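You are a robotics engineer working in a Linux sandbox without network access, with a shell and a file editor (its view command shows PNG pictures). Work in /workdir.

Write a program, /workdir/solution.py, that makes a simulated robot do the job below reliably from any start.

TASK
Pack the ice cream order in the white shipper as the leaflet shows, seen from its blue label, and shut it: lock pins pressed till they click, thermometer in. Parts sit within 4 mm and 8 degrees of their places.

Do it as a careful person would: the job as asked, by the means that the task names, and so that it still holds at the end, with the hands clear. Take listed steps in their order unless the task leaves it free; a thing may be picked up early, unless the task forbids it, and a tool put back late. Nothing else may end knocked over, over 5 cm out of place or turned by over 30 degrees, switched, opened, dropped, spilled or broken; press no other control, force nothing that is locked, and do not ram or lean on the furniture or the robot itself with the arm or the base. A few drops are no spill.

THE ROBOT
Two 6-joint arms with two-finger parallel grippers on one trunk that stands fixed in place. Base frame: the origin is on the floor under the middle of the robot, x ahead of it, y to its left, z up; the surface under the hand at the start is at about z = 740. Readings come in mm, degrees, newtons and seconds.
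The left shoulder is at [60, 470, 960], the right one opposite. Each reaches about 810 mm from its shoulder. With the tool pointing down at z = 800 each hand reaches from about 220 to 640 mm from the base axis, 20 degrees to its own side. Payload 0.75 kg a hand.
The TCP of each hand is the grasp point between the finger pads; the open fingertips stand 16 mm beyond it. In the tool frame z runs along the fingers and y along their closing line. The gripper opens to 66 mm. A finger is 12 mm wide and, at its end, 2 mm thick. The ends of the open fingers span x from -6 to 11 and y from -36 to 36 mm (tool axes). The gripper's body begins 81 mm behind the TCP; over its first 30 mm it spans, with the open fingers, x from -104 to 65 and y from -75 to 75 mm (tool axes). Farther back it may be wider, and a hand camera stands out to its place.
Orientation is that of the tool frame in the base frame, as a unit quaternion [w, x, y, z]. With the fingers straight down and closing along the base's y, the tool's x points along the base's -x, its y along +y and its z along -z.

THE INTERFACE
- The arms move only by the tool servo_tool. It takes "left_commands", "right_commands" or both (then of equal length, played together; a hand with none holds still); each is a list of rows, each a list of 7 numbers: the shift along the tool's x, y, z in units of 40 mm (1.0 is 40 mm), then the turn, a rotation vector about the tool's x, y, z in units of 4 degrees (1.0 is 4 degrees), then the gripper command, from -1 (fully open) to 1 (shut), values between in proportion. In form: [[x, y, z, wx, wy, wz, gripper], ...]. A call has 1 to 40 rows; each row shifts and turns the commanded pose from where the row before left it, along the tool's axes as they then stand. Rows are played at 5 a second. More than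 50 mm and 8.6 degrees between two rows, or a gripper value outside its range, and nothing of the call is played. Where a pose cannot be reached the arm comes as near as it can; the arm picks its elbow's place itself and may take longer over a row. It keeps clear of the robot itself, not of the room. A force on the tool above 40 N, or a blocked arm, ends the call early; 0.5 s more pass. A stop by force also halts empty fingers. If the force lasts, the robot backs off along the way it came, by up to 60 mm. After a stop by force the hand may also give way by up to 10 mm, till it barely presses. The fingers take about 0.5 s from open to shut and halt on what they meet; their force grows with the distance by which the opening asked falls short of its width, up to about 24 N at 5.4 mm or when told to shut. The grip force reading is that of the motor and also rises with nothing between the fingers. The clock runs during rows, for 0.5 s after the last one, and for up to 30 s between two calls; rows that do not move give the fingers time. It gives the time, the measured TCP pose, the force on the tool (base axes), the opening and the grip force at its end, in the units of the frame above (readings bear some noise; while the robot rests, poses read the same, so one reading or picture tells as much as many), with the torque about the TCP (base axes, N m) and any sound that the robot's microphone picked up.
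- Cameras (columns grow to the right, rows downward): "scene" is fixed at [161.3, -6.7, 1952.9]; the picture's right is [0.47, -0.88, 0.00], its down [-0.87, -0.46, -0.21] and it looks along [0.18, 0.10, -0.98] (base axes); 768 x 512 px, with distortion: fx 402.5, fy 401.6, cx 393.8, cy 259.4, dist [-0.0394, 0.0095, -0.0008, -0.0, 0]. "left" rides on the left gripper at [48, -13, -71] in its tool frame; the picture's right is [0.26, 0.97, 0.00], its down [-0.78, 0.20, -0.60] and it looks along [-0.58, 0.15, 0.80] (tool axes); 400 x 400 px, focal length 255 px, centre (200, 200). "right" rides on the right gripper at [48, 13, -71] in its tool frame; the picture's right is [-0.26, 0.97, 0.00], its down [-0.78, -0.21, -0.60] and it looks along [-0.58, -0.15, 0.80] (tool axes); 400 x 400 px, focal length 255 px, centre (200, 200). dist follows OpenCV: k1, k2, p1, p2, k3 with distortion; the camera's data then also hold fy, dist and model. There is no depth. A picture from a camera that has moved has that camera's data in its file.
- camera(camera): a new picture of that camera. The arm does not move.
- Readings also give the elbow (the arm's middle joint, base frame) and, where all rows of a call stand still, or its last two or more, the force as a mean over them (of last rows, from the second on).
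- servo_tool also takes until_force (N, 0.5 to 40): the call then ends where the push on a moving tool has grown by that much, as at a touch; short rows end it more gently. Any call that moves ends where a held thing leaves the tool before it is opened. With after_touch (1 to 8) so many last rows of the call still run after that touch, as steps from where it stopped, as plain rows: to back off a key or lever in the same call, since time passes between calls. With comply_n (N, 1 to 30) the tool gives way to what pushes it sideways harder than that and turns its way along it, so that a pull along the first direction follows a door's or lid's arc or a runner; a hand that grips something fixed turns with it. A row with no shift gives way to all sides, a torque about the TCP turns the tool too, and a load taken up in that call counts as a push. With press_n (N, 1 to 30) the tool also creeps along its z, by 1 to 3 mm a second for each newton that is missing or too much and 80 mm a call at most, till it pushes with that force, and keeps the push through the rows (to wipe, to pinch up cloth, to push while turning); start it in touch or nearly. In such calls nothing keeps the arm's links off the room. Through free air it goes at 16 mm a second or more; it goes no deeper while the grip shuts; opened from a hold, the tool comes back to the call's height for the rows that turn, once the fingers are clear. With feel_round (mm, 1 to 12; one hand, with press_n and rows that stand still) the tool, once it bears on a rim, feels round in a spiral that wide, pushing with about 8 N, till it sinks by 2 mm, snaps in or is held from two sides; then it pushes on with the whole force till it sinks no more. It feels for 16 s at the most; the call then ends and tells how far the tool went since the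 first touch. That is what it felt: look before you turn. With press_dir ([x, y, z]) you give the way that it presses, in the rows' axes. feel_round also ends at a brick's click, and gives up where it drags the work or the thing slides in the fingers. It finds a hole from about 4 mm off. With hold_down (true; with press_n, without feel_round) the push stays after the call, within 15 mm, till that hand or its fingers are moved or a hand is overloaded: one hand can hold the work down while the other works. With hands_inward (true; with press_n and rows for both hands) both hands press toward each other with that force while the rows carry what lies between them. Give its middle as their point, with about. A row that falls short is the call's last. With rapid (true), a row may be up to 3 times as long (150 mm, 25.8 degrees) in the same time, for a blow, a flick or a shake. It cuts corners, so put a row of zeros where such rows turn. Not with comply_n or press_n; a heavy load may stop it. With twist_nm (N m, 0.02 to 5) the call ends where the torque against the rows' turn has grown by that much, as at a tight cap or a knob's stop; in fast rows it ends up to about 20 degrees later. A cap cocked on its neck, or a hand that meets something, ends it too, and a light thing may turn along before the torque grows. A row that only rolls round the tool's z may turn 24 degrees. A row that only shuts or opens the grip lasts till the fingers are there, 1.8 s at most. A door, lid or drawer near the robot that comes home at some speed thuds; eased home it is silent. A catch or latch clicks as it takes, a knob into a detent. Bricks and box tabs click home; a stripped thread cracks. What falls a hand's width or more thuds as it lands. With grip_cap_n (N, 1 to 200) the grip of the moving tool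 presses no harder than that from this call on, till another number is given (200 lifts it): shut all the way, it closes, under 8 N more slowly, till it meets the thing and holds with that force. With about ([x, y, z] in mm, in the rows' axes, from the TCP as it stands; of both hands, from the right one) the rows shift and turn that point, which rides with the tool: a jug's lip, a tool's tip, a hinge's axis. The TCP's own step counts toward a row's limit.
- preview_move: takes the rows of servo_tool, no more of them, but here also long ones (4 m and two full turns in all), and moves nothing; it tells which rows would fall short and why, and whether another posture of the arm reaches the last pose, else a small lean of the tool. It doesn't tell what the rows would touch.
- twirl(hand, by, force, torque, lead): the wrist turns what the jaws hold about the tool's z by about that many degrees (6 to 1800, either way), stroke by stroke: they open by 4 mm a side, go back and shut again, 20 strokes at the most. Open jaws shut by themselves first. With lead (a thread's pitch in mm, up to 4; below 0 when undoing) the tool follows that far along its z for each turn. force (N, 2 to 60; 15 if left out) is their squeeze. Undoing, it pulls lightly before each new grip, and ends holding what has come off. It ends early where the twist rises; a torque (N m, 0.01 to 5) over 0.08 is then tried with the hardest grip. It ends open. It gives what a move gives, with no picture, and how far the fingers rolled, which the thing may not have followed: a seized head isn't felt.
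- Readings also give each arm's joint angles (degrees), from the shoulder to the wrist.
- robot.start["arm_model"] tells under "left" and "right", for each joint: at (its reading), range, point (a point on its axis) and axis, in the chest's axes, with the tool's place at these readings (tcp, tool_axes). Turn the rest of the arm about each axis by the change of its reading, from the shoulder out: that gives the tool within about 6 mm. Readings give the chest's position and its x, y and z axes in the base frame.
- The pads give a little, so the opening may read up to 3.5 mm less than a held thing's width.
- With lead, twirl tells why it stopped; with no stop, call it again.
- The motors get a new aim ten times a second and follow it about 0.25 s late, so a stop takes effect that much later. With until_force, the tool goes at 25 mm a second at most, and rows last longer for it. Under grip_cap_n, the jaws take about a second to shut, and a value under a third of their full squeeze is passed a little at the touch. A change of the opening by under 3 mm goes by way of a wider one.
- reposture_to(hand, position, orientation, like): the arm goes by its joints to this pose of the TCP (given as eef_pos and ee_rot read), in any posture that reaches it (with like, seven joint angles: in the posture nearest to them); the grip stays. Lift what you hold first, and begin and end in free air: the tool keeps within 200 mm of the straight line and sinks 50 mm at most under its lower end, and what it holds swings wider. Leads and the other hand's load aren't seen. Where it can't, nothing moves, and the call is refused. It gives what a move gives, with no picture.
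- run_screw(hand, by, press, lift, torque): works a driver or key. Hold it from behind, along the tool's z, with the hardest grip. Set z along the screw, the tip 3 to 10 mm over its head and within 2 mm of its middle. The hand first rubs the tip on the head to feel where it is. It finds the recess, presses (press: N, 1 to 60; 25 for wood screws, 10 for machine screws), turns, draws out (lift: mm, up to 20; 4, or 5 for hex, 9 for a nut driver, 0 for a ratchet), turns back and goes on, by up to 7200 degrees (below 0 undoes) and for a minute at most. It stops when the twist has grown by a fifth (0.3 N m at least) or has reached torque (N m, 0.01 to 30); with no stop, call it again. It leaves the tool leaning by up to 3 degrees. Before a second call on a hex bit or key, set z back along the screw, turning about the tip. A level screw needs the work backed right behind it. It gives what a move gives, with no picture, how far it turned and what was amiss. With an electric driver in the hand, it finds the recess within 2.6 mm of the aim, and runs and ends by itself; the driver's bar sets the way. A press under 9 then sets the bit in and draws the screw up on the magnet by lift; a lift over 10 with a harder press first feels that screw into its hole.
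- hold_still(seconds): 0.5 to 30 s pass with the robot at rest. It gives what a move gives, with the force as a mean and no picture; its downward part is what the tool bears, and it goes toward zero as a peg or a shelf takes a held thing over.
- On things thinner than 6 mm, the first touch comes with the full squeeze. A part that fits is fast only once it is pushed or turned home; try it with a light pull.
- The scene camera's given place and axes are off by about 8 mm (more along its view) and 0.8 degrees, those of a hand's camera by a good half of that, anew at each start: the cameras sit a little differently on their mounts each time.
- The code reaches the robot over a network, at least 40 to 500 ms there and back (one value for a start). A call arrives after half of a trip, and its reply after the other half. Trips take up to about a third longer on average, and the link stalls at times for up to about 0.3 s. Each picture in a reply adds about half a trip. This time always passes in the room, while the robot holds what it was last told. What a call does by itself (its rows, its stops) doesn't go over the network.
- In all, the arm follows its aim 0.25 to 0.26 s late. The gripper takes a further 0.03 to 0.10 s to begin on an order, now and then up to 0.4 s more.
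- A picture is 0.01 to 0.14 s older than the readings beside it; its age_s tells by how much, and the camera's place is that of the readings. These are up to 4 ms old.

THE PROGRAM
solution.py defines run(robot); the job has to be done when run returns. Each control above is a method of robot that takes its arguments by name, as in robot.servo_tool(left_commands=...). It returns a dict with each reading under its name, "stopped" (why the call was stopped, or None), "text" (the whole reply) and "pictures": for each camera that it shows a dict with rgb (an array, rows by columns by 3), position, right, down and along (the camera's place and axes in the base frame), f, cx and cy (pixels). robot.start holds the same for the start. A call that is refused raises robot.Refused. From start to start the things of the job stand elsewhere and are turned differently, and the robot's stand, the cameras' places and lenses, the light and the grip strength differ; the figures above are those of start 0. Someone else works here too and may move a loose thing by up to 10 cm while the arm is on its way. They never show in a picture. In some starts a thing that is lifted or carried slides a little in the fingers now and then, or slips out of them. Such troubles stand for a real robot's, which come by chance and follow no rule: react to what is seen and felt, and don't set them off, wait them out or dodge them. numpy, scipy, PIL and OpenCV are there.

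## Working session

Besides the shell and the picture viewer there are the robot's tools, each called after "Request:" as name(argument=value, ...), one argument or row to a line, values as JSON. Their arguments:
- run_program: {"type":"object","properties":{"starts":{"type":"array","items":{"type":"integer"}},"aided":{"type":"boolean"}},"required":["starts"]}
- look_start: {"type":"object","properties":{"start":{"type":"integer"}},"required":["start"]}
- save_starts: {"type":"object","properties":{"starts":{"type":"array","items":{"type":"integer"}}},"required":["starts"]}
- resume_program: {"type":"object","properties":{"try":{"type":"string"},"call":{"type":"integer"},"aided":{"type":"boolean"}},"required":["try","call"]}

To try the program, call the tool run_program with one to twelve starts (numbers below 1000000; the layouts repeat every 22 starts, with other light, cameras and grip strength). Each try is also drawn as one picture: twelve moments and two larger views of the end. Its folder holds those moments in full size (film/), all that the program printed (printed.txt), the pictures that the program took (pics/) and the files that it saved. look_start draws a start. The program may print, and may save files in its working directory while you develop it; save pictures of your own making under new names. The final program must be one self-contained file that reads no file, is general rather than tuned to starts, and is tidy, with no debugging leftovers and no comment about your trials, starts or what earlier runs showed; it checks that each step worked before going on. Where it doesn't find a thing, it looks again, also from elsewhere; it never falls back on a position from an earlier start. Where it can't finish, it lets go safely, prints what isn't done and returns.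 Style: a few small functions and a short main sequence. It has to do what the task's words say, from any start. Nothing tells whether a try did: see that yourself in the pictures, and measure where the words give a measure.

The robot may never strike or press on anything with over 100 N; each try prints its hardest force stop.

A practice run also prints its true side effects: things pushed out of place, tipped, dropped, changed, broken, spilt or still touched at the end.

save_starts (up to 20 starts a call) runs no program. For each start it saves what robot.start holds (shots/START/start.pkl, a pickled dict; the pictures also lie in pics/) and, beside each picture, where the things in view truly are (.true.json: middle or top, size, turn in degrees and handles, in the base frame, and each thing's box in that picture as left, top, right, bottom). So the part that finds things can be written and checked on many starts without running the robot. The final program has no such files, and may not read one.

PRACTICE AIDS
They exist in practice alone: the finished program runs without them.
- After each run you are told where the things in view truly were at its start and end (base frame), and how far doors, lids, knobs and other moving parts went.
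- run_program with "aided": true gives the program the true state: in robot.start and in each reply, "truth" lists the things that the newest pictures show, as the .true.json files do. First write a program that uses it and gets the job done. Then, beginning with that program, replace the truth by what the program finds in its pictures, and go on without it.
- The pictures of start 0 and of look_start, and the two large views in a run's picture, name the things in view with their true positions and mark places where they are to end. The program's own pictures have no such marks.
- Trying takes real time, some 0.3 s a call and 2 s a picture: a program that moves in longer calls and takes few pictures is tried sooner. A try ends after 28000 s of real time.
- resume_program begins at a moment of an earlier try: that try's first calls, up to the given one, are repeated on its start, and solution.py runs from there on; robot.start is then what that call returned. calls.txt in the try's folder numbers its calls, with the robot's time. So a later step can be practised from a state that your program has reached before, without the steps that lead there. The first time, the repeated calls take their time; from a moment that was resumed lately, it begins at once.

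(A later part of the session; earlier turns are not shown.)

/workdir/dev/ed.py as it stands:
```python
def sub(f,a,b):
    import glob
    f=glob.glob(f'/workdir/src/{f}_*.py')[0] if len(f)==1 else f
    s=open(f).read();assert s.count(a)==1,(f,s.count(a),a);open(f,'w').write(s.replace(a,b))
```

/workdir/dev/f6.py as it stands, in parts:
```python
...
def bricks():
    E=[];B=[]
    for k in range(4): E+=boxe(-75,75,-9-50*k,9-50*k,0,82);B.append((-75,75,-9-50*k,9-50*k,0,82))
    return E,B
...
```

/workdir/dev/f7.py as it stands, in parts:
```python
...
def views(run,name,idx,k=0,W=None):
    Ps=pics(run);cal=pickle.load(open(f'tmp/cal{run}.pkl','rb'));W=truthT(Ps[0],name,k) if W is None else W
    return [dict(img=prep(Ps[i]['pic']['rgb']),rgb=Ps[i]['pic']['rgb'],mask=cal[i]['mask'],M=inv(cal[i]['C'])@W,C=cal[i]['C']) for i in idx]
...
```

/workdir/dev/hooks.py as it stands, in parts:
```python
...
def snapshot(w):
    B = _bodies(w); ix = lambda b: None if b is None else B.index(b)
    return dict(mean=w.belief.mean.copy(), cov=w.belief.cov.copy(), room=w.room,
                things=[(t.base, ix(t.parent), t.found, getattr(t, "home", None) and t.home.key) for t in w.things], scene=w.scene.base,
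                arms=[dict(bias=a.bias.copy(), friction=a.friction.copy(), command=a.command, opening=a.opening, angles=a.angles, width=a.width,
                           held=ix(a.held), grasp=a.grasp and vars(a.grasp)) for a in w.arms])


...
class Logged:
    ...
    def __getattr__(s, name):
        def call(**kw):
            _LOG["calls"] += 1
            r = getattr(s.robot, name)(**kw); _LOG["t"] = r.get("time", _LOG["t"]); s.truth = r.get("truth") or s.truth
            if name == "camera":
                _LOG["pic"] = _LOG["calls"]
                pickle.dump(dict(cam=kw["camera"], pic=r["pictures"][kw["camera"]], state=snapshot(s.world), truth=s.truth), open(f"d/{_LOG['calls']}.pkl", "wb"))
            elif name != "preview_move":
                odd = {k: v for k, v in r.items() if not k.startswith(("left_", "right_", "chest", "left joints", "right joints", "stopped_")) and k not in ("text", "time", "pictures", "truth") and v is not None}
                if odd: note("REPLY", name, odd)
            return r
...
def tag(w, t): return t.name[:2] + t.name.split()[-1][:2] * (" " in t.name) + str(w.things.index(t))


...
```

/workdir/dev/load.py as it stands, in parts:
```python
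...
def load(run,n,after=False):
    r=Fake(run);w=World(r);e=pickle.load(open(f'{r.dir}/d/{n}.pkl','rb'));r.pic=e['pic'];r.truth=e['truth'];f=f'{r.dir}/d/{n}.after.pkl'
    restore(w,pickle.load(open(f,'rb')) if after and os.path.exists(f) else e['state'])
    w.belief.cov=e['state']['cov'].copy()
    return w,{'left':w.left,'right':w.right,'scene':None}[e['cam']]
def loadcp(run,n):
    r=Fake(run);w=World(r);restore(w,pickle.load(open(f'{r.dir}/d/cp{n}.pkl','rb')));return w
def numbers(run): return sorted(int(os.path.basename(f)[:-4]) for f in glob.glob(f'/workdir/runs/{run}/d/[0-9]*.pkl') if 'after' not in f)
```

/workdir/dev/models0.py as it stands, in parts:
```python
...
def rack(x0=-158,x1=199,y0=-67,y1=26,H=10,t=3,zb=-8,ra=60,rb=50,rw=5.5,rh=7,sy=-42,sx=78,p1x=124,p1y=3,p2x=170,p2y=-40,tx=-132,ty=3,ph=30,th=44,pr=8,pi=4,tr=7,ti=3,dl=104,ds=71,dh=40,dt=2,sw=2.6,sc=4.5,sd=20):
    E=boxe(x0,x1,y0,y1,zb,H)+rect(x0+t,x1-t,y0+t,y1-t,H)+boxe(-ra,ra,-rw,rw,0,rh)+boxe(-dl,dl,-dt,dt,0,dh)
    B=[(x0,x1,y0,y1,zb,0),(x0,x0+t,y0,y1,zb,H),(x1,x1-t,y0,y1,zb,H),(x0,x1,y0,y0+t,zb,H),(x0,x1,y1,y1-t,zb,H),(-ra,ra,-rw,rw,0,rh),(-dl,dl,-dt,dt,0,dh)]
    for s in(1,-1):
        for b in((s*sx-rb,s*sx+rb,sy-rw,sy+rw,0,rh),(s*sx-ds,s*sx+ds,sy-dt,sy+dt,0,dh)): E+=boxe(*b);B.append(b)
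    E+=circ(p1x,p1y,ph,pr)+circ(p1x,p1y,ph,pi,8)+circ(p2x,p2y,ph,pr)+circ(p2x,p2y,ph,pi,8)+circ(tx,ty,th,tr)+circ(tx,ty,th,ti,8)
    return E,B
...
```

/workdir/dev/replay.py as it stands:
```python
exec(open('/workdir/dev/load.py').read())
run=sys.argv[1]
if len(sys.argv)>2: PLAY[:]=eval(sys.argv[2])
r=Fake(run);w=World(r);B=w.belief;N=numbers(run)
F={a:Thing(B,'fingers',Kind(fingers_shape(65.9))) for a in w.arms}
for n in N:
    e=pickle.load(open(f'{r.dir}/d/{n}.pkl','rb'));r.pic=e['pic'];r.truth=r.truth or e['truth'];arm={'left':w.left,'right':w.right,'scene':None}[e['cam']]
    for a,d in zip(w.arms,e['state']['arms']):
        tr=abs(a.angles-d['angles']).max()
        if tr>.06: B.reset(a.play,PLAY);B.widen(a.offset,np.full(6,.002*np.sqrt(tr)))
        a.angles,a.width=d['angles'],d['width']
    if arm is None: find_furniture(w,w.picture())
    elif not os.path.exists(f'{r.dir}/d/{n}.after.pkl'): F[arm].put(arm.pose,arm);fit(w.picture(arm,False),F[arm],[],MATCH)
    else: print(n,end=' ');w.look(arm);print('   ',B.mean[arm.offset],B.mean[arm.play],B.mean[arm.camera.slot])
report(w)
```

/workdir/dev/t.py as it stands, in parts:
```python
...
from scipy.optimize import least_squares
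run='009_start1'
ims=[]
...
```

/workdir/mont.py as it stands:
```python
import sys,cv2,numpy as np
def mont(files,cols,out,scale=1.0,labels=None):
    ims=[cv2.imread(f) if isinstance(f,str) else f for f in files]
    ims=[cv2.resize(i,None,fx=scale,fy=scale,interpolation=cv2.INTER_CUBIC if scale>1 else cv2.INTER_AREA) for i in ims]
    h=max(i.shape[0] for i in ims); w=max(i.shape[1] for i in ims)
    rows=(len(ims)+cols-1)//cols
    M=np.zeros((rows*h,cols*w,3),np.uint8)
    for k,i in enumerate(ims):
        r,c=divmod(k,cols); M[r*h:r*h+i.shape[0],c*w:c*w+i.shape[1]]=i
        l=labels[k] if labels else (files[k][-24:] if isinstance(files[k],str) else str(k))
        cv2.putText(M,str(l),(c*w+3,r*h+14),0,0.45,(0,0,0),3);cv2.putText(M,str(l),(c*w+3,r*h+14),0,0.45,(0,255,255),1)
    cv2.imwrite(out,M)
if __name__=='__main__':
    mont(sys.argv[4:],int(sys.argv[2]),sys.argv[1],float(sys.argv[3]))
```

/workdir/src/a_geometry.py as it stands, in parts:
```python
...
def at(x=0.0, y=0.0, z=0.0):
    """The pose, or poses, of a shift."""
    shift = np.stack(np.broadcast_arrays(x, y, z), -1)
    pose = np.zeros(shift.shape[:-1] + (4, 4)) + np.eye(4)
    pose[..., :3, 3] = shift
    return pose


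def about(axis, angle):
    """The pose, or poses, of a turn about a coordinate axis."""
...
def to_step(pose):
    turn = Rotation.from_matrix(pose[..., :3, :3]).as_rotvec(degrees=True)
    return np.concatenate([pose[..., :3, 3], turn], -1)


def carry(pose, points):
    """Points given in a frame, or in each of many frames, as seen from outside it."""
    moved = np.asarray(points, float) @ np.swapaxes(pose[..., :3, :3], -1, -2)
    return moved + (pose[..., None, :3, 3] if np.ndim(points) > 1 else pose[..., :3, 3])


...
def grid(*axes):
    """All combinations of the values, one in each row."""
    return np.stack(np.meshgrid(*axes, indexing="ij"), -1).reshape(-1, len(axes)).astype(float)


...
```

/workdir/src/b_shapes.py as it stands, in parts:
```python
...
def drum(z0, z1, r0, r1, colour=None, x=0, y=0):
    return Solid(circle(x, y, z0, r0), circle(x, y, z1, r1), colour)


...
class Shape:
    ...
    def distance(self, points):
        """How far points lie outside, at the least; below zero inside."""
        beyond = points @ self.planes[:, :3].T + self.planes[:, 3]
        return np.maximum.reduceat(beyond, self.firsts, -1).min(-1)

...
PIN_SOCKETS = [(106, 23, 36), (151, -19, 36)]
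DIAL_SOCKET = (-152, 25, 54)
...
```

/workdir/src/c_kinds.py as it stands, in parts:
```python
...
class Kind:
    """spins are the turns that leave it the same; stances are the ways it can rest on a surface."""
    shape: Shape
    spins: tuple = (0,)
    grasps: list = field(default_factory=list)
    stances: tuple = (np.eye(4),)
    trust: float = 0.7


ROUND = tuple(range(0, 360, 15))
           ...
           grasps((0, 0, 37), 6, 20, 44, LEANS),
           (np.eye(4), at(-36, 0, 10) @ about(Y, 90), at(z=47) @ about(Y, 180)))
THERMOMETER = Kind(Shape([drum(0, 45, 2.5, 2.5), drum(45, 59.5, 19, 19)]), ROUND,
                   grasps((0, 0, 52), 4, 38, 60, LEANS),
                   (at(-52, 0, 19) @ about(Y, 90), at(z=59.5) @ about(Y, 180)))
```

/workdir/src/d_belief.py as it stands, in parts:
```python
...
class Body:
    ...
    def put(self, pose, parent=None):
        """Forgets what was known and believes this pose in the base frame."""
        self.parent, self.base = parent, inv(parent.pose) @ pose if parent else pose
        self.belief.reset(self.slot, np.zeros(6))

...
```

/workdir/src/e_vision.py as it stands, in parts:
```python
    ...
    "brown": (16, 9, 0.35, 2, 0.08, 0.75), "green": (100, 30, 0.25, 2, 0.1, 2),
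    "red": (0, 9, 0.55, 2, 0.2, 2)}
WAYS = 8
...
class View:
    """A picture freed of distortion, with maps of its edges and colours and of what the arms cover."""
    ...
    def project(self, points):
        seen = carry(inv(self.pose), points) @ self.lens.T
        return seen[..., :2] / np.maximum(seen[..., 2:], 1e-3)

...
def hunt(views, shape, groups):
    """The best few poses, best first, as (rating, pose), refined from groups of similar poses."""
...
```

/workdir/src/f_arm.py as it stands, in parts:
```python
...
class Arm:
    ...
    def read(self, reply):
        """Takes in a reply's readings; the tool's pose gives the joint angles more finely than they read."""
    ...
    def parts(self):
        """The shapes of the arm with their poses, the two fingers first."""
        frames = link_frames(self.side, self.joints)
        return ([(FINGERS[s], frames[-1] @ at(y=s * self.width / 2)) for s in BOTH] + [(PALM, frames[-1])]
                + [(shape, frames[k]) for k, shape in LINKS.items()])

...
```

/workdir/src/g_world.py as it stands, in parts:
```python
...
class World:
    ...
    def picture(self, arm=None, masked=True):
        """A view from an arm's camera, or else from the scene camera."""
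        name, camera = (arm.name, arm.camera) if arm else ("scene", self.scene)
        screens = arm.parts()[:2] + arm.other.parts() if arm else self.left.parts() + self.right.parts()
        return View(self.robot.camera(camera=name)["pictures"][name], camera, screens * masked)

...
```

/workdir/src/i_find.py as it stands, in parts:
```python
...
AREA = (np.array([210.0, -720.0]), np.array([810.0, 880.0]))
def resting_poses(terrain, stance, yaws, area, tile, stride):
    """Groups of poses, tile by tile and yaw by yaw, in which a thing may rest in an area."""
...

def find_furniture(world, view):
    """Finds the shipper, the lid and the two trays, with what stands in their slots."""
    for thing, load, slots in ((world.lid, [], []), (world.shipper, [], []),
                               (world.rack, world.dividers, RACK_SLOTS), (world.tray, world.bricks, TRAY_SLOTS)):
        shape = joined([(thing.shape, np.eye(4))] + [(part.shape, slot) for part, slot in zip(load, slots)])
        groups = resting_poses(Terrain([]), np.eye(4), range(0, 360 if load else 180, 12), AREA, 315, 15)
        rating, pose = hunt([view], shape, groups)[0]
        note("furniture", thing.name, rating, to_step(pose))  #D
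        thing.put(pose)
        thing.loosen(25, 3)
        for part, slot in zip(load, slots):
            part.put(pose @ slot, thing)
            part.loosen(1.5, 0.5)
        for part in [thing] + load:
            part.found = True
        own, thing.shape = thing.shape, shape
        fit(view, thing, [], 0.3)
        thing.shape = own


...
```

Request:
run_program(
  starts=[2,4,12,14,16,19,20,21],
  aided=true,
)

```text
start 2: the program ran to its end; ended at 78 s after 34 calls; force stops 0; side effects: none; picture: runs/012_start2/film.png
truly, at the start (base frame, mm): insulated shipper middle [559.0, 189.0, 788.0], turned -88.0 degrees; shipper lid middle [478.0, 560.0, 768.0], turned 166.0 degrees; slim ice brick middle [549.0, -90.0, 789.0], turned 0.0 degrees; slim ice brick middle [549.0, -140.0, 789.0], turned 0.0 degrees; slim ice brick middle [549.0, -190.0, 789.0], turned 0.0 degrees; slim ice brick middle [549.0, -240.0, 789.0], turned 0.0 degrees; strawberry ice cream cup middle [341.0, -165.0, 774.0], turned -90.0 degrees; strawberry ice cream cup middle [361.0, -381.0, 766.0], turned 23.0 degrees; chocolate ice cream cup middle [341.0, -240.0, 774.0], turned -65.0 degrees; chocolate ice cream cup middle [419.0, -90.0, 774.0], turned -90.0 degrees; pistachio ice cream cup middle [643.0, -340.0, 766.0], turned -153.0 degrees; pistachio ice cream cup middle [419.0, -165.0, 774.0], turned -65.0 degrees; long card divider middle [356.0, 190.0, 768.0], turned -90.0 degrees; short card divider middle [314.0, 268.0, 768.0], turned -90.0 degrees; short card divider middle [314.0, 112.0, 768.0], turned -90.0 degrees; dial thermometer middle [359.0, 322.0, 778.0], turned -90.0 degrees
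truly, at the end (base frame, mm): insulated shipper middle [559.0, 189.0, 788.0], turned -88.0 degrees; shipper lid middle [478.0, 560.0, 768.0], turned 166.0 degrees; slim ice brick middle [549.0, -90.0, 789.0], turned 0.0 degrees; slim ice brick middle [549.0, -140.0, 789.0], turned 0.0 degrees; slim ice brick middle [549.0, -190.0, 789.0], turned 0.0 degrees; slim ice brick middle [549.0, -240.0, 789.0], turned 0.0 degrees; strawberry ice cream cup middle [341.0, -165.0, 774.0], turned -90.0 degrees; strawberry ice cream cup middle [361.0, -381.0, 766.0], turned 23.0 degrees; chocolate ice cream cup middle [341.0, -240.0, 774.0], turned -65.0 degrees; chocolate ice cream cup middle [419.0, -90.0, 774.0], turned -90.0 degrees; pistachio ice cream cup middle [643.0, -340.0, 766.0], turned -153.0 degrees; pistachio ice cream cup middle [419.0, -165.0, 774.0], turned -65.0 degrees; long card divider middle [356.0, 190.0, 768.0], turned -90.0 degrees; short card divider middle [314.0, 268.0, 768.0], turned -90.0 degrees; short card divider middle [314.0, 112.0, 768.0], turned -90.0 degrees; dial thermometer middle [359.0, 322.0, 778.0], turned -90.0 degrees

start 4: the program ran to its end; ended at 97 s after 34 calls; force stops 0; side effects: none; picture: runs/012_start4/film.png
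truly, at the start (base frame, mm): insulated shipper middle [700.0, 170.0, 788.0], turned 172.0 degrees; shipper lid middle [506.0, 587.0, 768.0], turned 0.0 degrees; slim ice brick middle [599.0, -40.0, 789.0], turned 0.0 degrees; slim ice brick middle [599.0, -90.0, 789.0], turned 0.0 degrees; slim ice brick middle [599.0, -140.0, 789.0], turned 0.0 degrees; slim ice brick middle [599.0, -190.0, 789.0], turned 0.0 degrees; strawberry ice cream cup middle [391.0, -115.0, 774.0], turned -90.0 degrees; strawberry ice cream cup middle [625.0, -317.0, 766.0], turned 143.0 degrees; chocolate ice cream cup middle [490.0, -321.0, 766.0], turned -71.0 degrees; chocolate ice cream cup middle [355.0, -295.0, 766.0], turned 24.0 degrees; pistachio ice cream cup middle [391.0, -40.0, 774.0], turned -40.0 degrees; pistachio ice cream cup middle [472.0, -170.0, 774.0], turned -118.0 degrees; long card divider middle [406.0, 240.0, 768.0], turned -90.0 degrees; short card divider middle [364.0, 318.0, 768.0], turned -90.0 degrees; short card divider middle [364.0, 162.0, 768.0], turned -90.0 degrees; dial thermometer middle [551.0, 331.0, 769.0], turned -19.0 degrees
truly, at the end (base frame, mm): insulated shipper middle [700.0, 170.0, 788.0], turned 172.0 degrees; shipper lid middle [506.0, 587.0, 768.0], turned 0.0 degrees; slim ice brick middle [599.0, -40.0, 789.0], turned 0.0 degrees; slim ice brick middle [599.0, -90.0, 789.0], turned 0.0 degrees; slim ice brick middle [599.0, -140.0, 789.0], turned 0.0 degrees; slim ice brick middle [599.0, -190.0, 789.0], turned 0.0 degrees; strawberry ice cream cup middle [391.0, -115.0, 774.0], turned -90.0 degrees; strawberry ice cream cup middle [625.0, -317.0, 766.0], turned 143.0 degrees; chocolate ice cream cup middle [490.0, -321.0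, 766.0], turned -71.0 degrees; chocolate ice cream cup middle [355.0, -295.0, 766.0], turned 24.0 degrees; pistachio ice cream cup middle [391.0, -40.0, 774.0], turned -40.0 degrees; pistachio ice cream cup middle [472.0, -170.0, 774.0], turned -118.0 degrees; long card divider middle [406.0, 240.0, 768.0], turned -90.0 degrees; short card divider middle [364.0, 318.0, 768.0], turned -90.0 degrees; short card divider middle [364.0, 162.0, 768.0], turned -90.0 degrees; dial thermometer middle [551.0, 331.0, 769.0], turned -19.0 degrees

start 12: the program ran to its end; ended at 93 s after 34 calls; force stops 0; side effects: none; picture: runs/012_start12/film.png
truly, at the start (base frame, mm): insulated shipper middle [590.0, 318.0, 788.0], turned -93.0 degrees; shipper lid middle [522.0, 734.0, 768.0], turned -4.0 degrees; slim ice brick middle [599.0, 60.0, 789.0], turned 0.0 degrees; slim ice brick middle [599.0, 10.0, 789.0], turned 0.0 degrees; slim ice brick middle [599.0, -40.0, 789.0], turned 0.0 degrees; slim ice brick middle [599.0, -90.0, 789.0], turned 0.0 degrees; strawberry ice cream cup middle [391.0, -15.0, 774.0], turned -90.0 degrees; strawberry ice cream cup middle [469.0, -90.0, 774.0], turned -115.0 degrees; chocolate ice cream cup middle [391.0, -90.0, 774.0], turned -65.0 degrees; chocolate ice cream cup middle [564.0, -222.0, 766.0], turned -60.0 degrees; pistachio ice cream cup middle [391.0, 60.0, 774.0], turned -40.0 degrees; pistachio ice cream cup middle [469.0, -15.0, 774.0], turned -65.0 degrees; long card divider middle [406.0, 340.0, 768.0], turned -90.0 degrees; short card divider middle [364.0, 418.0, 768.0], turned -90.0 degrees; short card divider middle [364.0, 262.0, 768.0], turned -90.0 degrees; dial thermometer middle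 [497.0, 587.0, 769.0], turned -122.0 degrees
truly, at the end (base frame, mm): insulated shipper middle [590.0, 318.0, 788.0], turned -93.0 degrees; shipper lid middle [522.0, 734.0, 768.0], turned -4.0 degrees; slim ice brick middle [599.0, 60.0, 789.0], turned 0.0 degrees; slim ice brick middle [599.0, 10.0, 789.0], turned 0.0 degrees; slim ice brick middle [599.0, -40.0, 789.0], turned 0.0 degrees; slim ice brick middle [599.0, -90.0, 789.0], turned 0.0 degrees; strawberry ice cream cup middle [391.0, -15.0, 774.0], turned -90.0 degrees; strawberry ice cream cup middle [469.0, -90.0, 774.0], turned -115.0 degrees; chocolate ice cream cup middle [391.0, -90.0, 774.0], turned -65.0 degrees; chocolate ice cream cup middle [564.0, -222.0, 766.0], turned -60.0 degrees; pistachio ice cream cup middle [391.0, 60.0, 774.0], turned -40.0 degrees; pistachio ice cream cup middle [469.0, -15.0, 774.0], turned -65.0 degrees; long card divider middle [406.0, 340.0, 768.0], turned -90.0 degrees; short card divider middle [364.0, 418.0, 768.0], turned -90.0 degrees; short card divider middle [364.0, 262.0, 768.0], turned -90.0 degrees; dial thermometer middle [497.0, 587.0, 769.0], turned -122.0 degrees

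start 14: the program ran to its end; ended at 90 s after 34 calls; force stops 0; side effects: none; picture: runs/012_start14/film.png
truly, at the start (base frame, mm): insulated shipper middle [610.0, 225.0, 788.0], turned -93.0 degrees; shipper lid middle [475.0, 631.0, 768.0], turned 89.0 degrees; slim ice brick middle [597.0, -31.0, 789.0], turned 1.0 degrees; slim ice brick middle [598.0, -81.0, 789.0], turned 1.0 degrees; slim ice brick middle [599.0, -131.0, 789.0], turned 1.0 degrees; slim ice brick middle [600.0, -181.0, 789.0], turned 1.0 degrees; strawberry ice cream cup middle [317.0, -155.0, 766.0], turned -18.0 degrees; strawberry ice cream cup middle [469.0, -338.0, 766.0], turned -130.0 degrees; chocolate ice cream cup middle [361.0, -301.0, 766.0], turned -90.0 degrees; chocolate ice cream cup middle [684.0, -318.0, 766.0], turned -157.0 degrees; pistachio ice cream cup middle [389.0, -35.0, 774.0], turned -39.0 degrees; pistachio ice cream cup middle [469.0, -109.0, 774.0], turned -64.0 degrees; long card divider middle [406.0, 240.0, 768.0], turned -90.0 degrees; short card divider middle [364.0, 318.0, 768.0], turned -90.0 degrees; short card divider middle [364.0, 162.0, 768.0], turned -90.0 degrees; dial thermometer middle [331.0, 343.0, 759.0], turned -98.0 degrees
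truly, at the end (base frame, mm): insulated shipper middle [610.0, 225.0, 788.0], turned -93.0 degrees; shipper lid middle [475.0, 631.0, 768.0], turned 89.0 degrees; slim ice brick middle [597.0, -31.0, 789.0], turned 1.0 degrees; slim ice brick middle [598.0, -81.0, 789.0], turned 1.0 degrees; slim ice brick middle [599.0, -131.0, 789.0], turned 1.0 degrees; slim ice brick middle [600.0, -181.0, 789.0], turned 1.0 degrees; strawberry ice cream cup middle [317.0, -155.0, 766.0], turned -18.0 degrees; strawberry ice cream cup middle [469.0, -338.0, 766.0], turned -130.0 degrees; chocolate ice cream cup middle [361.0, -301.0, 766.0], turned -90.0 degrees; chocolate ice cream cup middle [684.0, -318.0, 766.0], turned -157.0 degrees; pistachio ice cream cup middle [389.0, -35.0, 774.0], turned -39.0 degrees; pistachio ice cream cup middle [469.0, -109.0, 774.0], turned -64.0 degrees; long card divider middle [406.0, 240.0, 768.0], turned -90.0 degrees; short card divider middle [364.0, 318.0, 768.0], turned -90.0 degrees; short card divider middle [364.0, 162.0, 768.0], turned -90.0 degrees; dial thermometer middle [331.0, 343.0, 759.0], turned -98.0 degrees

start 16: the program ran to its end; ended at 95 s after 35 calls; force stops 0; side effects: none; picture: runs/012_start16/film.png
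truly, at the start (base frame, mm): insulated shipper middle [531.0, 62.0, 788.0], turned -94.0 degrees; shipper lid middle [498.0, 476.0, 768.0], turned -83.0 degrees; slim ice brick middle [549.0, -190.0, 789.0], turned 0.0 degrees; slim ice brick middle [549.0, -240.0, 789.0], turned 0.0 degrees; slim ice brick middle [549.0, -290.0, 789.0], turned 0.0 degrees; slim ice brick middle [549.0, -340.0, 789.0], turned 0.0 degrees; strawberry ice cream cup middle [341.0, -265.0, 774.0], turned -90.0 degrees; strawberry ice cream cup middle [428.0, -452.0, 766.0], turned 123.0 degrees; chocolate ice cream cup middle [520.0, -427.0, 766.0], turned -70.0 degrees; chocolate ice cream cup middle [419.0, -190.0, 774.0], turned -90.0 degrees; pistachio ice cream cup middle [341.0, -190.0, 774.0], turned -40.0 degrees; pistachio ice cream cup middle [322.0, -463.0, 766.0], turned -97.0 degrees; long card divider middle [356.0, 90.0, 768.0], turned -90.0 degrees; short card divider middle [314.0, 168.0, 768.0], turned -90.0 degrees; short card divider middle [314.0, 12.0, 768.0], turned -90.0 degrees; dial thermometer middle [259.0, 119.0, 769.0], turned -170.0 degrees
truly, at the end (base frame, mm): insulated shipper middle [531.0, 62.0, 788.0], turned -94.0 degrees; shipper lid middle [498.0, 476.0, 768.0], turned -83.0 degrees; slim ice brick middle [549.0, -190.0, 789.0], turned 0.0 degrees; slim ice brick middle [549.0, -240.0, 789.0], turned 0.0 degrees; slim ice brick middle [549.0, -290.0, 789.0], turned 0.0 degrees; slim ice brick middle [549.0, -340.0, 789.0], turned 0.0 degrees; strawberry ice cream cup middle [341.0, -265.0, 774.0], turned -90.0 degrees; strawberry ice cream cup middle [428.0, -452.0, 766.0], turned 123.0 degrees; chocolate ice cream cup middle [520.0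, -427.0, 766.0], turned -70.0 degrees; chocolate ice cream cup middle [419.0, -190.0, 774.0], turned -90.0 degrees; pistachio ice cream cup middle [341.0, -190.0, 774.0], turned -40.0 degrees; pistachio ice cream cup middle [322.0, -463.0, 766.0], turned -97.0 degrees; long card divider middle [356.0, 90.0, 768.0], turned -90.0 degrees; short card divider middle [314.0, 168.0, 768.0], turned -90.0 degrees; short card divider middle [314.0, 12.0, 768.0], turned -90.0 degrees; dial thermometer middle [259.0, 119.0, 769.0], turned -170.0 degrees

start 19: the program ran to its end; ended at 87 s after 34 calls; force stops 0; side effects: none; picture: runs/012_start19/film.png
truly, at the start (base frame, mm): insulated shipper middle [585.0, 207.0, 788.0], turned -92.0 degrees; shipper lid middle [512.0, 571.0, 768.0], turned -179.0 degrees; slim ice brick middle [599.0, -40.0, 789.0], turned 0.0 degrees; slim ice brick middle [599.0, -90.0, 789.0], turned 0.0 degrees; slim ice brick middle [599.0, -140.0, 789.0], turned 0.0 degrees; slim ice brick middle [599.0, -190.0, 789.0], turned 0.0 degrees; strawberry ice cream cup middle [381.0, -133.0, 774.0], turned 42.0 degrees; strawberry ice cream cup middle [469.0, -190.0, 774.0], turned -115.0 degrees; chocolate ice cream cup middle [346.0, -276.0, 766.0], turned 120.0 degrees; chocolate ice cream cup middle [469.0, -40.0, 774.0], turned -90.0 degrees; pistachio ice cream cup middle [391.0, -40.0, 774.0], turned -40.0 degrees; pistachio ice cream cup middle [465.0, -331.0, 766.0], turned 140.0 degrees; long card divider middle [406.0, 240.0, 768.0], turned -90.0 degrees; short card divider middle [364.0, 318.0, 768.0], turned -90.0 degrees; short card divider middle [364.0, 162.0, 768.0], turned -90.0 degrees; dial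 thermometer middle [327.0, 361.0, 768.0], turned 93.0 degrees
truly, at the end (base frame, mm): insulated shipper middle [585.0, 207.0, 788.0], turned -92.0 degrees; shipper lid middle [512.0, 571.0, 768.0], turned -179.0 degrees; slim ice brick middle [599.0, -40.0, 789.0], turned 0.0 degrees; slim ice brick middle [599.0, -90.0, 789.0], turned 0.0 degrees; slim ice brick middle [599.0, -140.0, 789.0], turned 0.0 degrees; slim ice brick middle [599.0, -190.0, 789.0], turned 0.0 degrees; strawberry ice cream cup middle [381.0, -133.0, 774.0], turned 42.0 degrees; strawberry ice cream cup middle [469.0, -190.0, 774.0], turned -115.0 degrees; chocolate ice cream cup middle [346.0, -276.0, 766.0], turned 120.0 degrees; chocolate ice cream cup middle [469.0, -40.0, 774.0], turned -90.0 degrees; pistachio ice cream cup middle [465.0, -331.0, 766.0], turned 140.0 degrees; long card divider middle [406.0, 240.0, 768.0], turned -90.0 degrees; short card divider middle [364.0, 318.0, 768.0], turned -90.0 degrees; short card divider middle [364.0, 162.0, 768.0], turned -90.0 degrees; dial thermometer middle [327.0, 361.0, 768.0], turned 93.0 degrees; lock pin middle [321.0, 53.0, 763.0], turned 102.0 degrees

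start 20: the program ran to its end; ended at 104 s after 34 calls; force stops 0; side effects: none; picture: runs/012_start20/film.png
truly, at the start (base frame, mm): insulated shipper middle [679.0, 175.0, 788.0], turned -8.0 degrees; shipper lid middle [527.0, 635.0, 768.0], turned 161.0 degrees; slim ice brick middle [599.0, -40.0, 789.0], turned 0.0 degrees; slim ice brick middle [599.0, -90.0, 789.0], turned 0.0 degrees; slim ice brick middle [599.0, -140.0, 789.0], turned 0.0 degrees; slim ice brick middle [599.0, -190.0, 789.0], turned 0.0 degrees; strawberry ice cream cup middle [515.0, -302.0, 766.0], turned 171.0 degrees; strawberry ice cream cup middle [396.0, -336.0, 766.0], turned -97.0 degrees; chocolate ice cream cup middle [317.0, -225.0, 766.0], turned -48.0 degrees; chocolate ice cream cup middle [469.0, -40.0, 774.0], turned -90.0 degrees; pistachio ice cream cup middle [601.0, -317.0, 766.0], turned -111.0 degrees; pistachio ice cream cup middle [389.0, -94.0, 774.0], turned -48.0 degrees; long card divider middle [406.0, 240.0, 768.0], turned -90.0 degrees; short card divider middle [364.0, 318.0, 768.0], turned -90.0 degrees; short card divider middle [364.0, 162.0, 768.0], turned -90.0 degrees; dial thermometer middle [313.0, 299.0, 759.0], turned -170.0 degrees
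truly, at the end (base frame, mm): insulated shipper middle [679.0, 175.0, 788.0], turned -8.0 degrees; shipper lid middle [527.0, 635.0, 768.0], turned 161.0 degrees; slim ice brick middle [599.0, -40.0, 789.0], turned 0.0 degrees; slim ice brick middle [599.0, -90.0, 789.0], turned 0.0 degrees; slim ice brick middle [599.0, -140.0, 789.0], turned 0.0 degrees; slim ice brick middle [599.0, -190.0, 789.0], turned 0.0 degrees; strawberry ice cream cup middle [515.0, -302.0, 766.0], turned 171.0 degrees; strawberry ice cream cup middle [396.0, -336.0, 766.0], turned -97.0 degrees; chocolate ice cream cup middle [317.0, -225.0, 766.0], turned -48.0 degrees; chocolate ice cream cup middle [469.0, -40.0, 774.0], turned -90.0 degrees; pistachio ice cream cup middle [601.0, -317.0, 766.0], turned -111.0 degrees; pistachio ice cream cup middle [389.0, -94.0, 774.0], turned -48.0 degrees; long card divider middle [406.0, 240.0, 768.0], turned -90.0 degrees; short card divider middle [364.0, 318.0, 768.0], turned -90.0 degrees; short card divider middle [364.0, 162.0, 768.0], turned -90.0 degrees; dial thermometer middle [313.0, 299.0, 759.0], turned -170.0 degrees

start 21: the program ran to its end; ended at 89 s after 34 calls; force stops 0; side effects: none; picture: runs/012_start21/film.png
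truly, at the start (base frame, mm): insulated shipper middle [531.0, 170.0, 788.0], turned -90.0 degrees; shipper lid middle [477.0, 580.0, 768.0], turned -144.0 degrees; slim ice brick middle [557.0, -85.0, 789.0], turned -1.0 degrees; slim ice brick middle [556.0, -135.0, 789.0], turned -1.0 degrees; slim ice brick middle [556.0, -185.0, 789.0], turned -1.0 degrees; slim ice brick middle [555.0, -235.0, 789.0], turned -1.0 degrees; strawberry ice cream cup middle [586.0, -332.0, 766.0], turned -8.0 degrees; strawberry ice cream cup middle [326.0, -344.0, 766.0], turned 19.0 degrees; chocolate ice cream cup middle [347.0, -232.0, 774.0], turned -66.0 degrees; chocolate ice cream cup middle [492.0, -368.0, 766.0], turned 7.0 degrees; pistachio ice cream cup middle [349.0, -82.0, 774.0], turned -41.0 degrees; pistachio ice cream cup middle [426.0, -158.0, 774.0], turned -66.0 degrees; long card divider middle [356.0, 190.0, 768.0], turned -90.0 degrees; short card divider middle [314.0, 268.0, 768.0], turned -90.0 degrees; dial thermometer middle [359.0, 322.0, 778.0], turned -90.0 degrees; lock pin middle [277.0, 37.0, 763.0], turned -135.0 degrees
truly, at the end (base frame, mm): insulated shipper middle [531.0, 170.0, 788.0], turned -90.0 degrees; shipper lid middle [477.0, 580.0, 768.0], turned -144.0 degrees; slim ice brick middle [557.0, -85.0, 789.0], turned -1.0 degrees; slim ice brick middle [556.0, -135.0, 789.0], turned -1.0 degrees; slim ice brick middle [556.0, -185.0, 789.0], turned -1.0 degrees; slim ice brick middle [555.0, -235.0, 789.0], turned -1.0 degrees; strawberry ice cream cup middle [586.0, -332.0, 766.0], turned -8.0 degrees; strawberry ice cream cup middle [326.0, -344.0, 766.0], turned 19.0 degrees; chocolate ice cream cup middle [347.0, -232.0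, 774.0], turned -66.0 degrees; chocolate ice cream cup middle [492.0, -368.0, 766.0], turned 7.0 degrees; pistachio ice cream cup middle [349.0, -82.0, 774.0], turned -41.0 degrees; pistachio ice cream cup middle [426.0, -158.0, 774.0], turned -66.0 degrees; long card divider middle [356.0, 190.0, 768.0], turned -90.0 degrees; short card divider middle [314.0, 268.0, 768.0], turned -90.0 degrees; short card divider middle [314.0, 112.0, 768.0], turned -90.0 degrees; dial thermometer middle [359.0, 322.0, 778.0], turned -90.0 degrees
```

```bash
cd /workdir && sed -i 's/"left joints", "right joints", "stopped_"/"left j", "right j"/' dev/hooks.py && for r in runs/012*; do echo $r $(grep furniture $r/notes.txt | sed 's/.*furniture [a-z ]*//; s/ \[.*//') $(grep END $r/notes.txt); grep look $r/notes.txt | grep -o '[a-z0-9]*:[0-9]*!' | tr '\n' ' '; echo; done; python - <<'E'
exec(open('/workdir/dev/load.py').read())
ims=[]
for s in (2,4,12,14,16,19,20,21):
    run=f'012_start{s}';N=numbers(run);w=loadcp(run,N[-1]);e=pickle.load(open(f'runs/{run}/d/{N[0]}.pkl','rb'))
    v=View(e['pic'],w.scene,[]);g=grid(np.arange(950,200,-2.4),np.arange(900,-700,-2.4),[750]);u=v.project(g).reshape(len(np.arange(950,200,-2.4)),-1,2).astype(np.float32)
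    ims.append(cv2.remap(v.image,u,None,cv2.INTER_CUBIC).clip(0,255).astype(np.uint8)[:,:,::-1].copy())
    print(s,[to_step(t.local)[[0,1,5]] for t in w.bricks[:1]+w.dividers])
mont(ims,2,'tmp/a.png',1,[str(s) for s in (2,4,12,14,16,19,20,21)])
E
```

```text
runs/012_start12 0.46 0.48 0.37 0.45 [34 93s] END real 88 cpu 15
brtr3:41! brtr3:55! brtr3:41! icbr9:4! brtr3:48! 
runs/012_start14 0.52 0.46 0.47 0.49 [34 89s] END real 92 cpu 15
brtr3:48! brtr3:43! brtr3:47! brtr3:53! sh0:23! brtr3:22! shdi6:22! dira2:51! icbr10:49! icbr9:41! lodi4:43! icbr8:39! brtr3:47! 
runs/012_start16 0.53 0.51 0.43 0.48 [35 95s] END real 94 cpu 16
brtr3:44! brtr3:34! brtr3:43! icbr9:50! 
runs/012_start19 0.53 0.49 0.46 0.39 [34 87s] END real 91 cpu 16
brtr3:25! brtr3:45! brtr3:14! brtr3:55! 
runs/012_start2 0.5 0.49 0.45 0.44 [34 78s] END real 87 cpu 16
brtr3:40! li1:32! brtr3:54! brtr3:49! 
runs/012_start20 0.52 0.47 0.28 0.44 [34 103s] END real 100 cpu 16
brtr3:49! brtr3:54! brtr3:54! sh0:45! brtr3:42! 
runs/012_start21 0.49 0.49 0.37 0.46 [34 88s] END real 88 cpu 15
brtr3:36! brtr3:34! brtr3:20! 
runs/012_start4 0.53 0.45 0.4 0.49 [34 96s] END real 100 cpu 16
brtr3:55! brtr3:42! brtr3:25! brtr3:48! lodi4:55! shdi5:46! sh0:47! 
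2 [array([83.3 , 74.16,  0.22]), array([-19.92,  22.28,  -0.02]), array([-98.03, -19.81,  -0.06]), array([ 58.17, -19.82,   0.03])]
4 [array([84.13, 74.75,  0.16]), array([-20.23,  22.38,   0.07]), array([-98.49, -19.81,   0.07]), array([ 58.09, -19.58,   0.04])]
12 [array([83.33, 74.95,  0.12]), array([-19.72,  22.19,   0.02]), array([-97.95, -19.98,  -0.02]), array([ 58.34, -19.99,  -0.01])]
14 [array([83.36, 75.4 ,  0.17]), array([-20.01,  22.23,  -0.06]), array([-97.51, -19.91,   0.1 ]), array([ 58.2 , -19.72,   0.04])]
16 [array([83.29, 75.33,  0.24]), array([-19.74,  22.06,   0.03]), array([-97.89, -19.99,  -0.01]), array([ 58.24, -19.96,   0.01])]
19 [array([83.39, 74.99,  0.14]), array([-20.37,  21.94,  -0.15]), array([-98.03, -20.07,  -0.  ]), array([ 57.76, -20.26,  -0.02])]
20 [array([83.28, 75.62,  0.15]), array([-20.05,  22.06,  -0.01]), array([-98.44, -20.05,   0.04]), array([ 57.71, -19.98,  -0.03])]
21 [array([83.47, 74.94,  0.14]), array([-19.57,  22.07,   0.01]), array([-97.69, -19.93,   0.06]), array([ 58.62, -20.02,   0.04])]
```

View /workdir/tmp/a.png

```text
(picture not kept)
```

```bash
cd /workdir
python - <<'E'
import json,glob
for s in range(22):
    T=json.load(open(f'shots/{s}/pics/000_scene.true.json'))['things']
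    P={}
    for c in ('scene','left','right'):
        for t in json.load(open(f'shots/{s}/pics/000_{c}.true.json'))['things']:
            if 'pin' in t['name']: P[tuple(t['centre'])]=t['tilt']
    print(s,[(t['centre'],t['tilt'],t['foot_top_z']) for t in T if 'therm' in t['name']],P,[t['tilt'] for t in T if t['tilt'] and 'therm' not in t['name']])
E
```

```text
0 [([359.0, 322.0, 778.0], 0, [749.0, 808.0])] {} []
1 [([331.0, 297.0, 760.0], 93, [736.0, 783.0])] {} []
2 [([359.0, 322.0, 778.0], 0, [749.0, 808.0])] {} []
3 [([359.0, 322.0, 778.0], 0, [749.0, 808.0])] {} []
4 [([551.0, 331.0, 769.0], 180, [740.0, 799.0])] {} []
5 [([306.0, 399.0, 769.0], 180, [740.0, 799.0])] {} []
6 [([468.0, 479.0, 769.0], 180, [740.0, 799.0])] {} []
7 [([359.0, 422.0, 778.0], 0, [749.0, 808.0])] {} []
8 [([409.0, 372.0, 778.0], 0, [749.0, 808.0])] {} []
9 [([359.0, 322.0, 778.0], 0, [749.0, 808.0])] {} []
10 [([359.0, 322.0, 778.0], 0, [749.0, 808.0])] {} []
11 [([423.0, 392.0, 760.0], 94, [738.0, 783.0])] {} []
12 [([497.0, 587.0, 769.0], 180, [740.0, 799.0])] {} []
13 [([359.0, 422.0, 778.0], 0, [749.0, 808.0])] {} []
14 [([331.0, 343.0, 759.0], 93, [736.0, 783.0])] {} []
15 [([410.0, 412.0, 759.0], 93, [736.0, 782.0])] {} []
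16 [([259.0, 119.0, 769.0], 180, [740.0, 799.0])] {} []
17 [([299.0, 508.0, 769.0], 180, [740.0, 799.0])] {} []
18 [([409.0, 372.0, 778.0], 0, [749.0, 808.0])] {} []
19 [([327.0, 361.0, 768.0], 93, [740.0, 795.0])] {} []
20 [([313.0, 299.0, 759.0], 93, [731.0, 788.0])] {} []
21 [([359.0, 322.0, 778.0], 0, [749.0, 808.0])] {(277.0, 37.0, 763.0): 0} []
```

```bash
cd /workdir && python - <<'E'
exec(open('dev/ed.py').read())
sub('c','''    trust: float = 0.7
''','''    sockets: tuple = ()
    trust: float = 0.7
''')
sub('c','''at(z=47) @ about(Y, 180)))''','''at(z=47) @ about(Y, 180)),
           tuple(at(x, y, top - 26) for x, y, top in PIN_SOCKETS))''')
sub('c','''at(z=59.5) @ about(Y, 180)))''','''at(z=59.5) @ about(Y, 180)), (at(*DIAL_SOCKET) @ at(z=-45),))''')
sub('c','drum(45, 59.5, 19, 19)','drum(45, 59.5, 19, 19, "steel")')
sub('e','''    "red": (0, 9, 0.55, 2, 0.2, 2)}''','''    "red": (0, 9, 0.55, 2, 0.2, 2), "steel": (0, 999, -1, 0.3, 0.35, 2)}''')
sub('i','''def find_furniture(''','''def haunts(world, kind, area):
    """Groups of poses in which a thing of this kind may be in an area."""
    terrain = world.terrain()
    for stance in kind.stances:
        same_all_round = kind.spins == ROUND and abs(stance[Z, Z]) > 0.9
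        yaws = (0,) if same_all_round else range(0, 360, 24 if kind.shape.radius < 50 else 10)
        yield from resting_poses(terrain, stance, yaws, area, 210, 10)
    for socket in kind.sockets:
        yield np.array([world.rack.pose @ socket])


def candidates(world, thing, views, area):
    """Likely poses of a lost thing in an area, best first, with their ratings."""
    others = world.parts()

    def vacant(poses):
        middles = carry(poses, thing.shape.middle)
        return poses[np.all([shape.distance(carry(inv(pose), middles)) > 3 for shape, pose in others], 0)]

    finds = []
    for rating, pose in hunt(views, thing.shape, haunts(world, thing.kind, area)):
        if len(vacant(pose[None])) and all(norm((pose - other)[:3, 3]) > 15 for _, other in finds):
            finds.append((rating, pose))
    return finds


def find_furniture(''')
E
cat > dev/tfind.py <<'E'
exec(open('/workdir/dev/load.py').read())
def dataset(run):
    N=numbers(run);w=loadcp(run,N[-1] if run[:3]!='009' else 34);S=snapshot(w);V=[];T={}
    for n in N:
        for q in pickle.load(open(f'runs/{run}/d/{n}.pkl','rb'))['truth']: T[tuple(q['centre'])]=q
    for n,pose in pickle.load(open(f'runs/{run}/d/views.pkl','rb')):
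        w1,arm=load(run,n or N[0],True);v=w1.picture(arm);v.pose=pose;V.append(v)
    return w,V,list(T.values())
if __name__=='__main__':
  for run in sys.argv[1:] or ['009_start1']+[f'012_start{s}' for s in (2,4,12,14,16,19,20,21)]:
    w,V,T=dataset(run);t0=time.time();print(run)
    for t in w.cups+w.pins+[w.thermometer]:
        f=candidates(w,t,V,AREA);c=[q for q in T if all(k in q["name"] for k in t.name.split())]
        print('  ',tag(w,t),' '.join('%.2f:%d'%(r,min([norm(q['centre']-carry(p,t.shape.middle)) for q in c]+[999])) for r,p in f[:3]),end=' |')
        if f: t.put(f[0][1]);t.found=True
    print(round(time.time()-t0))
E
timeout 570 python dev/tfind.py 012_start2 012_start19 012_start20
```

```text
012_start2
   stcu11 0.62:2 0.62:2 0.46:5 |   stcu12 0.62:2 0.46:5 0.46:7 |   chcu13 0.48:1 0.47:1 0.35:24 |   chcu14 0.47:1 0.34:2 0.32:51 |   picu15 0.65:3 0.58:3 0.45:6 |   picu16 0.56:3 0.48:8 0.45:4 |   lopi17 0.47:999 0.31:999 0.27:999 |   lopi18 0.48:999 0.31:999 0.27:999 |   th19 0.56:265 0.55:150 0.53:46 |39
012_start19
   stcu11 0.68:11 0.62:11 0.52:12 |   stcu12 0.60:12 0.44:11 |   chcu13 0.51:11 0.45:11 0.39:17 |   chcu14 0.45:11 0.38:14 0.35:16 |   picu15 0.61:11 0.56:13 0.51:17 |   picu16 0.55:14 0.49:18 0.45:23 |   lopi17 0.50:999 0.43:999 0.30:999 |   lopi18 0.45:999 0.29:999 0.24:999 |   th19 0.54:313 0.53:378 0.50:347 |37
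012_start20
   stcu11 0.55:5 0.51:5 0.45:12 |   stcu12 0.49:6 0.47:11 |   chcu13 0.52:3 0.50:3 0.36:26 |   chcu14 0.49:3 0.35:52 0.35:1 |   picu15 0.66:4 0.56:6 0.43:3 |   picu16 0.57:5 0.42:11 |   lopi17 0.41:999 0.36:999 0.25:999 |   lopi18 0.37:999 0.22:999 0.21:999 |   th19 0.52:23 0.49:121 0.36:373 |44
```

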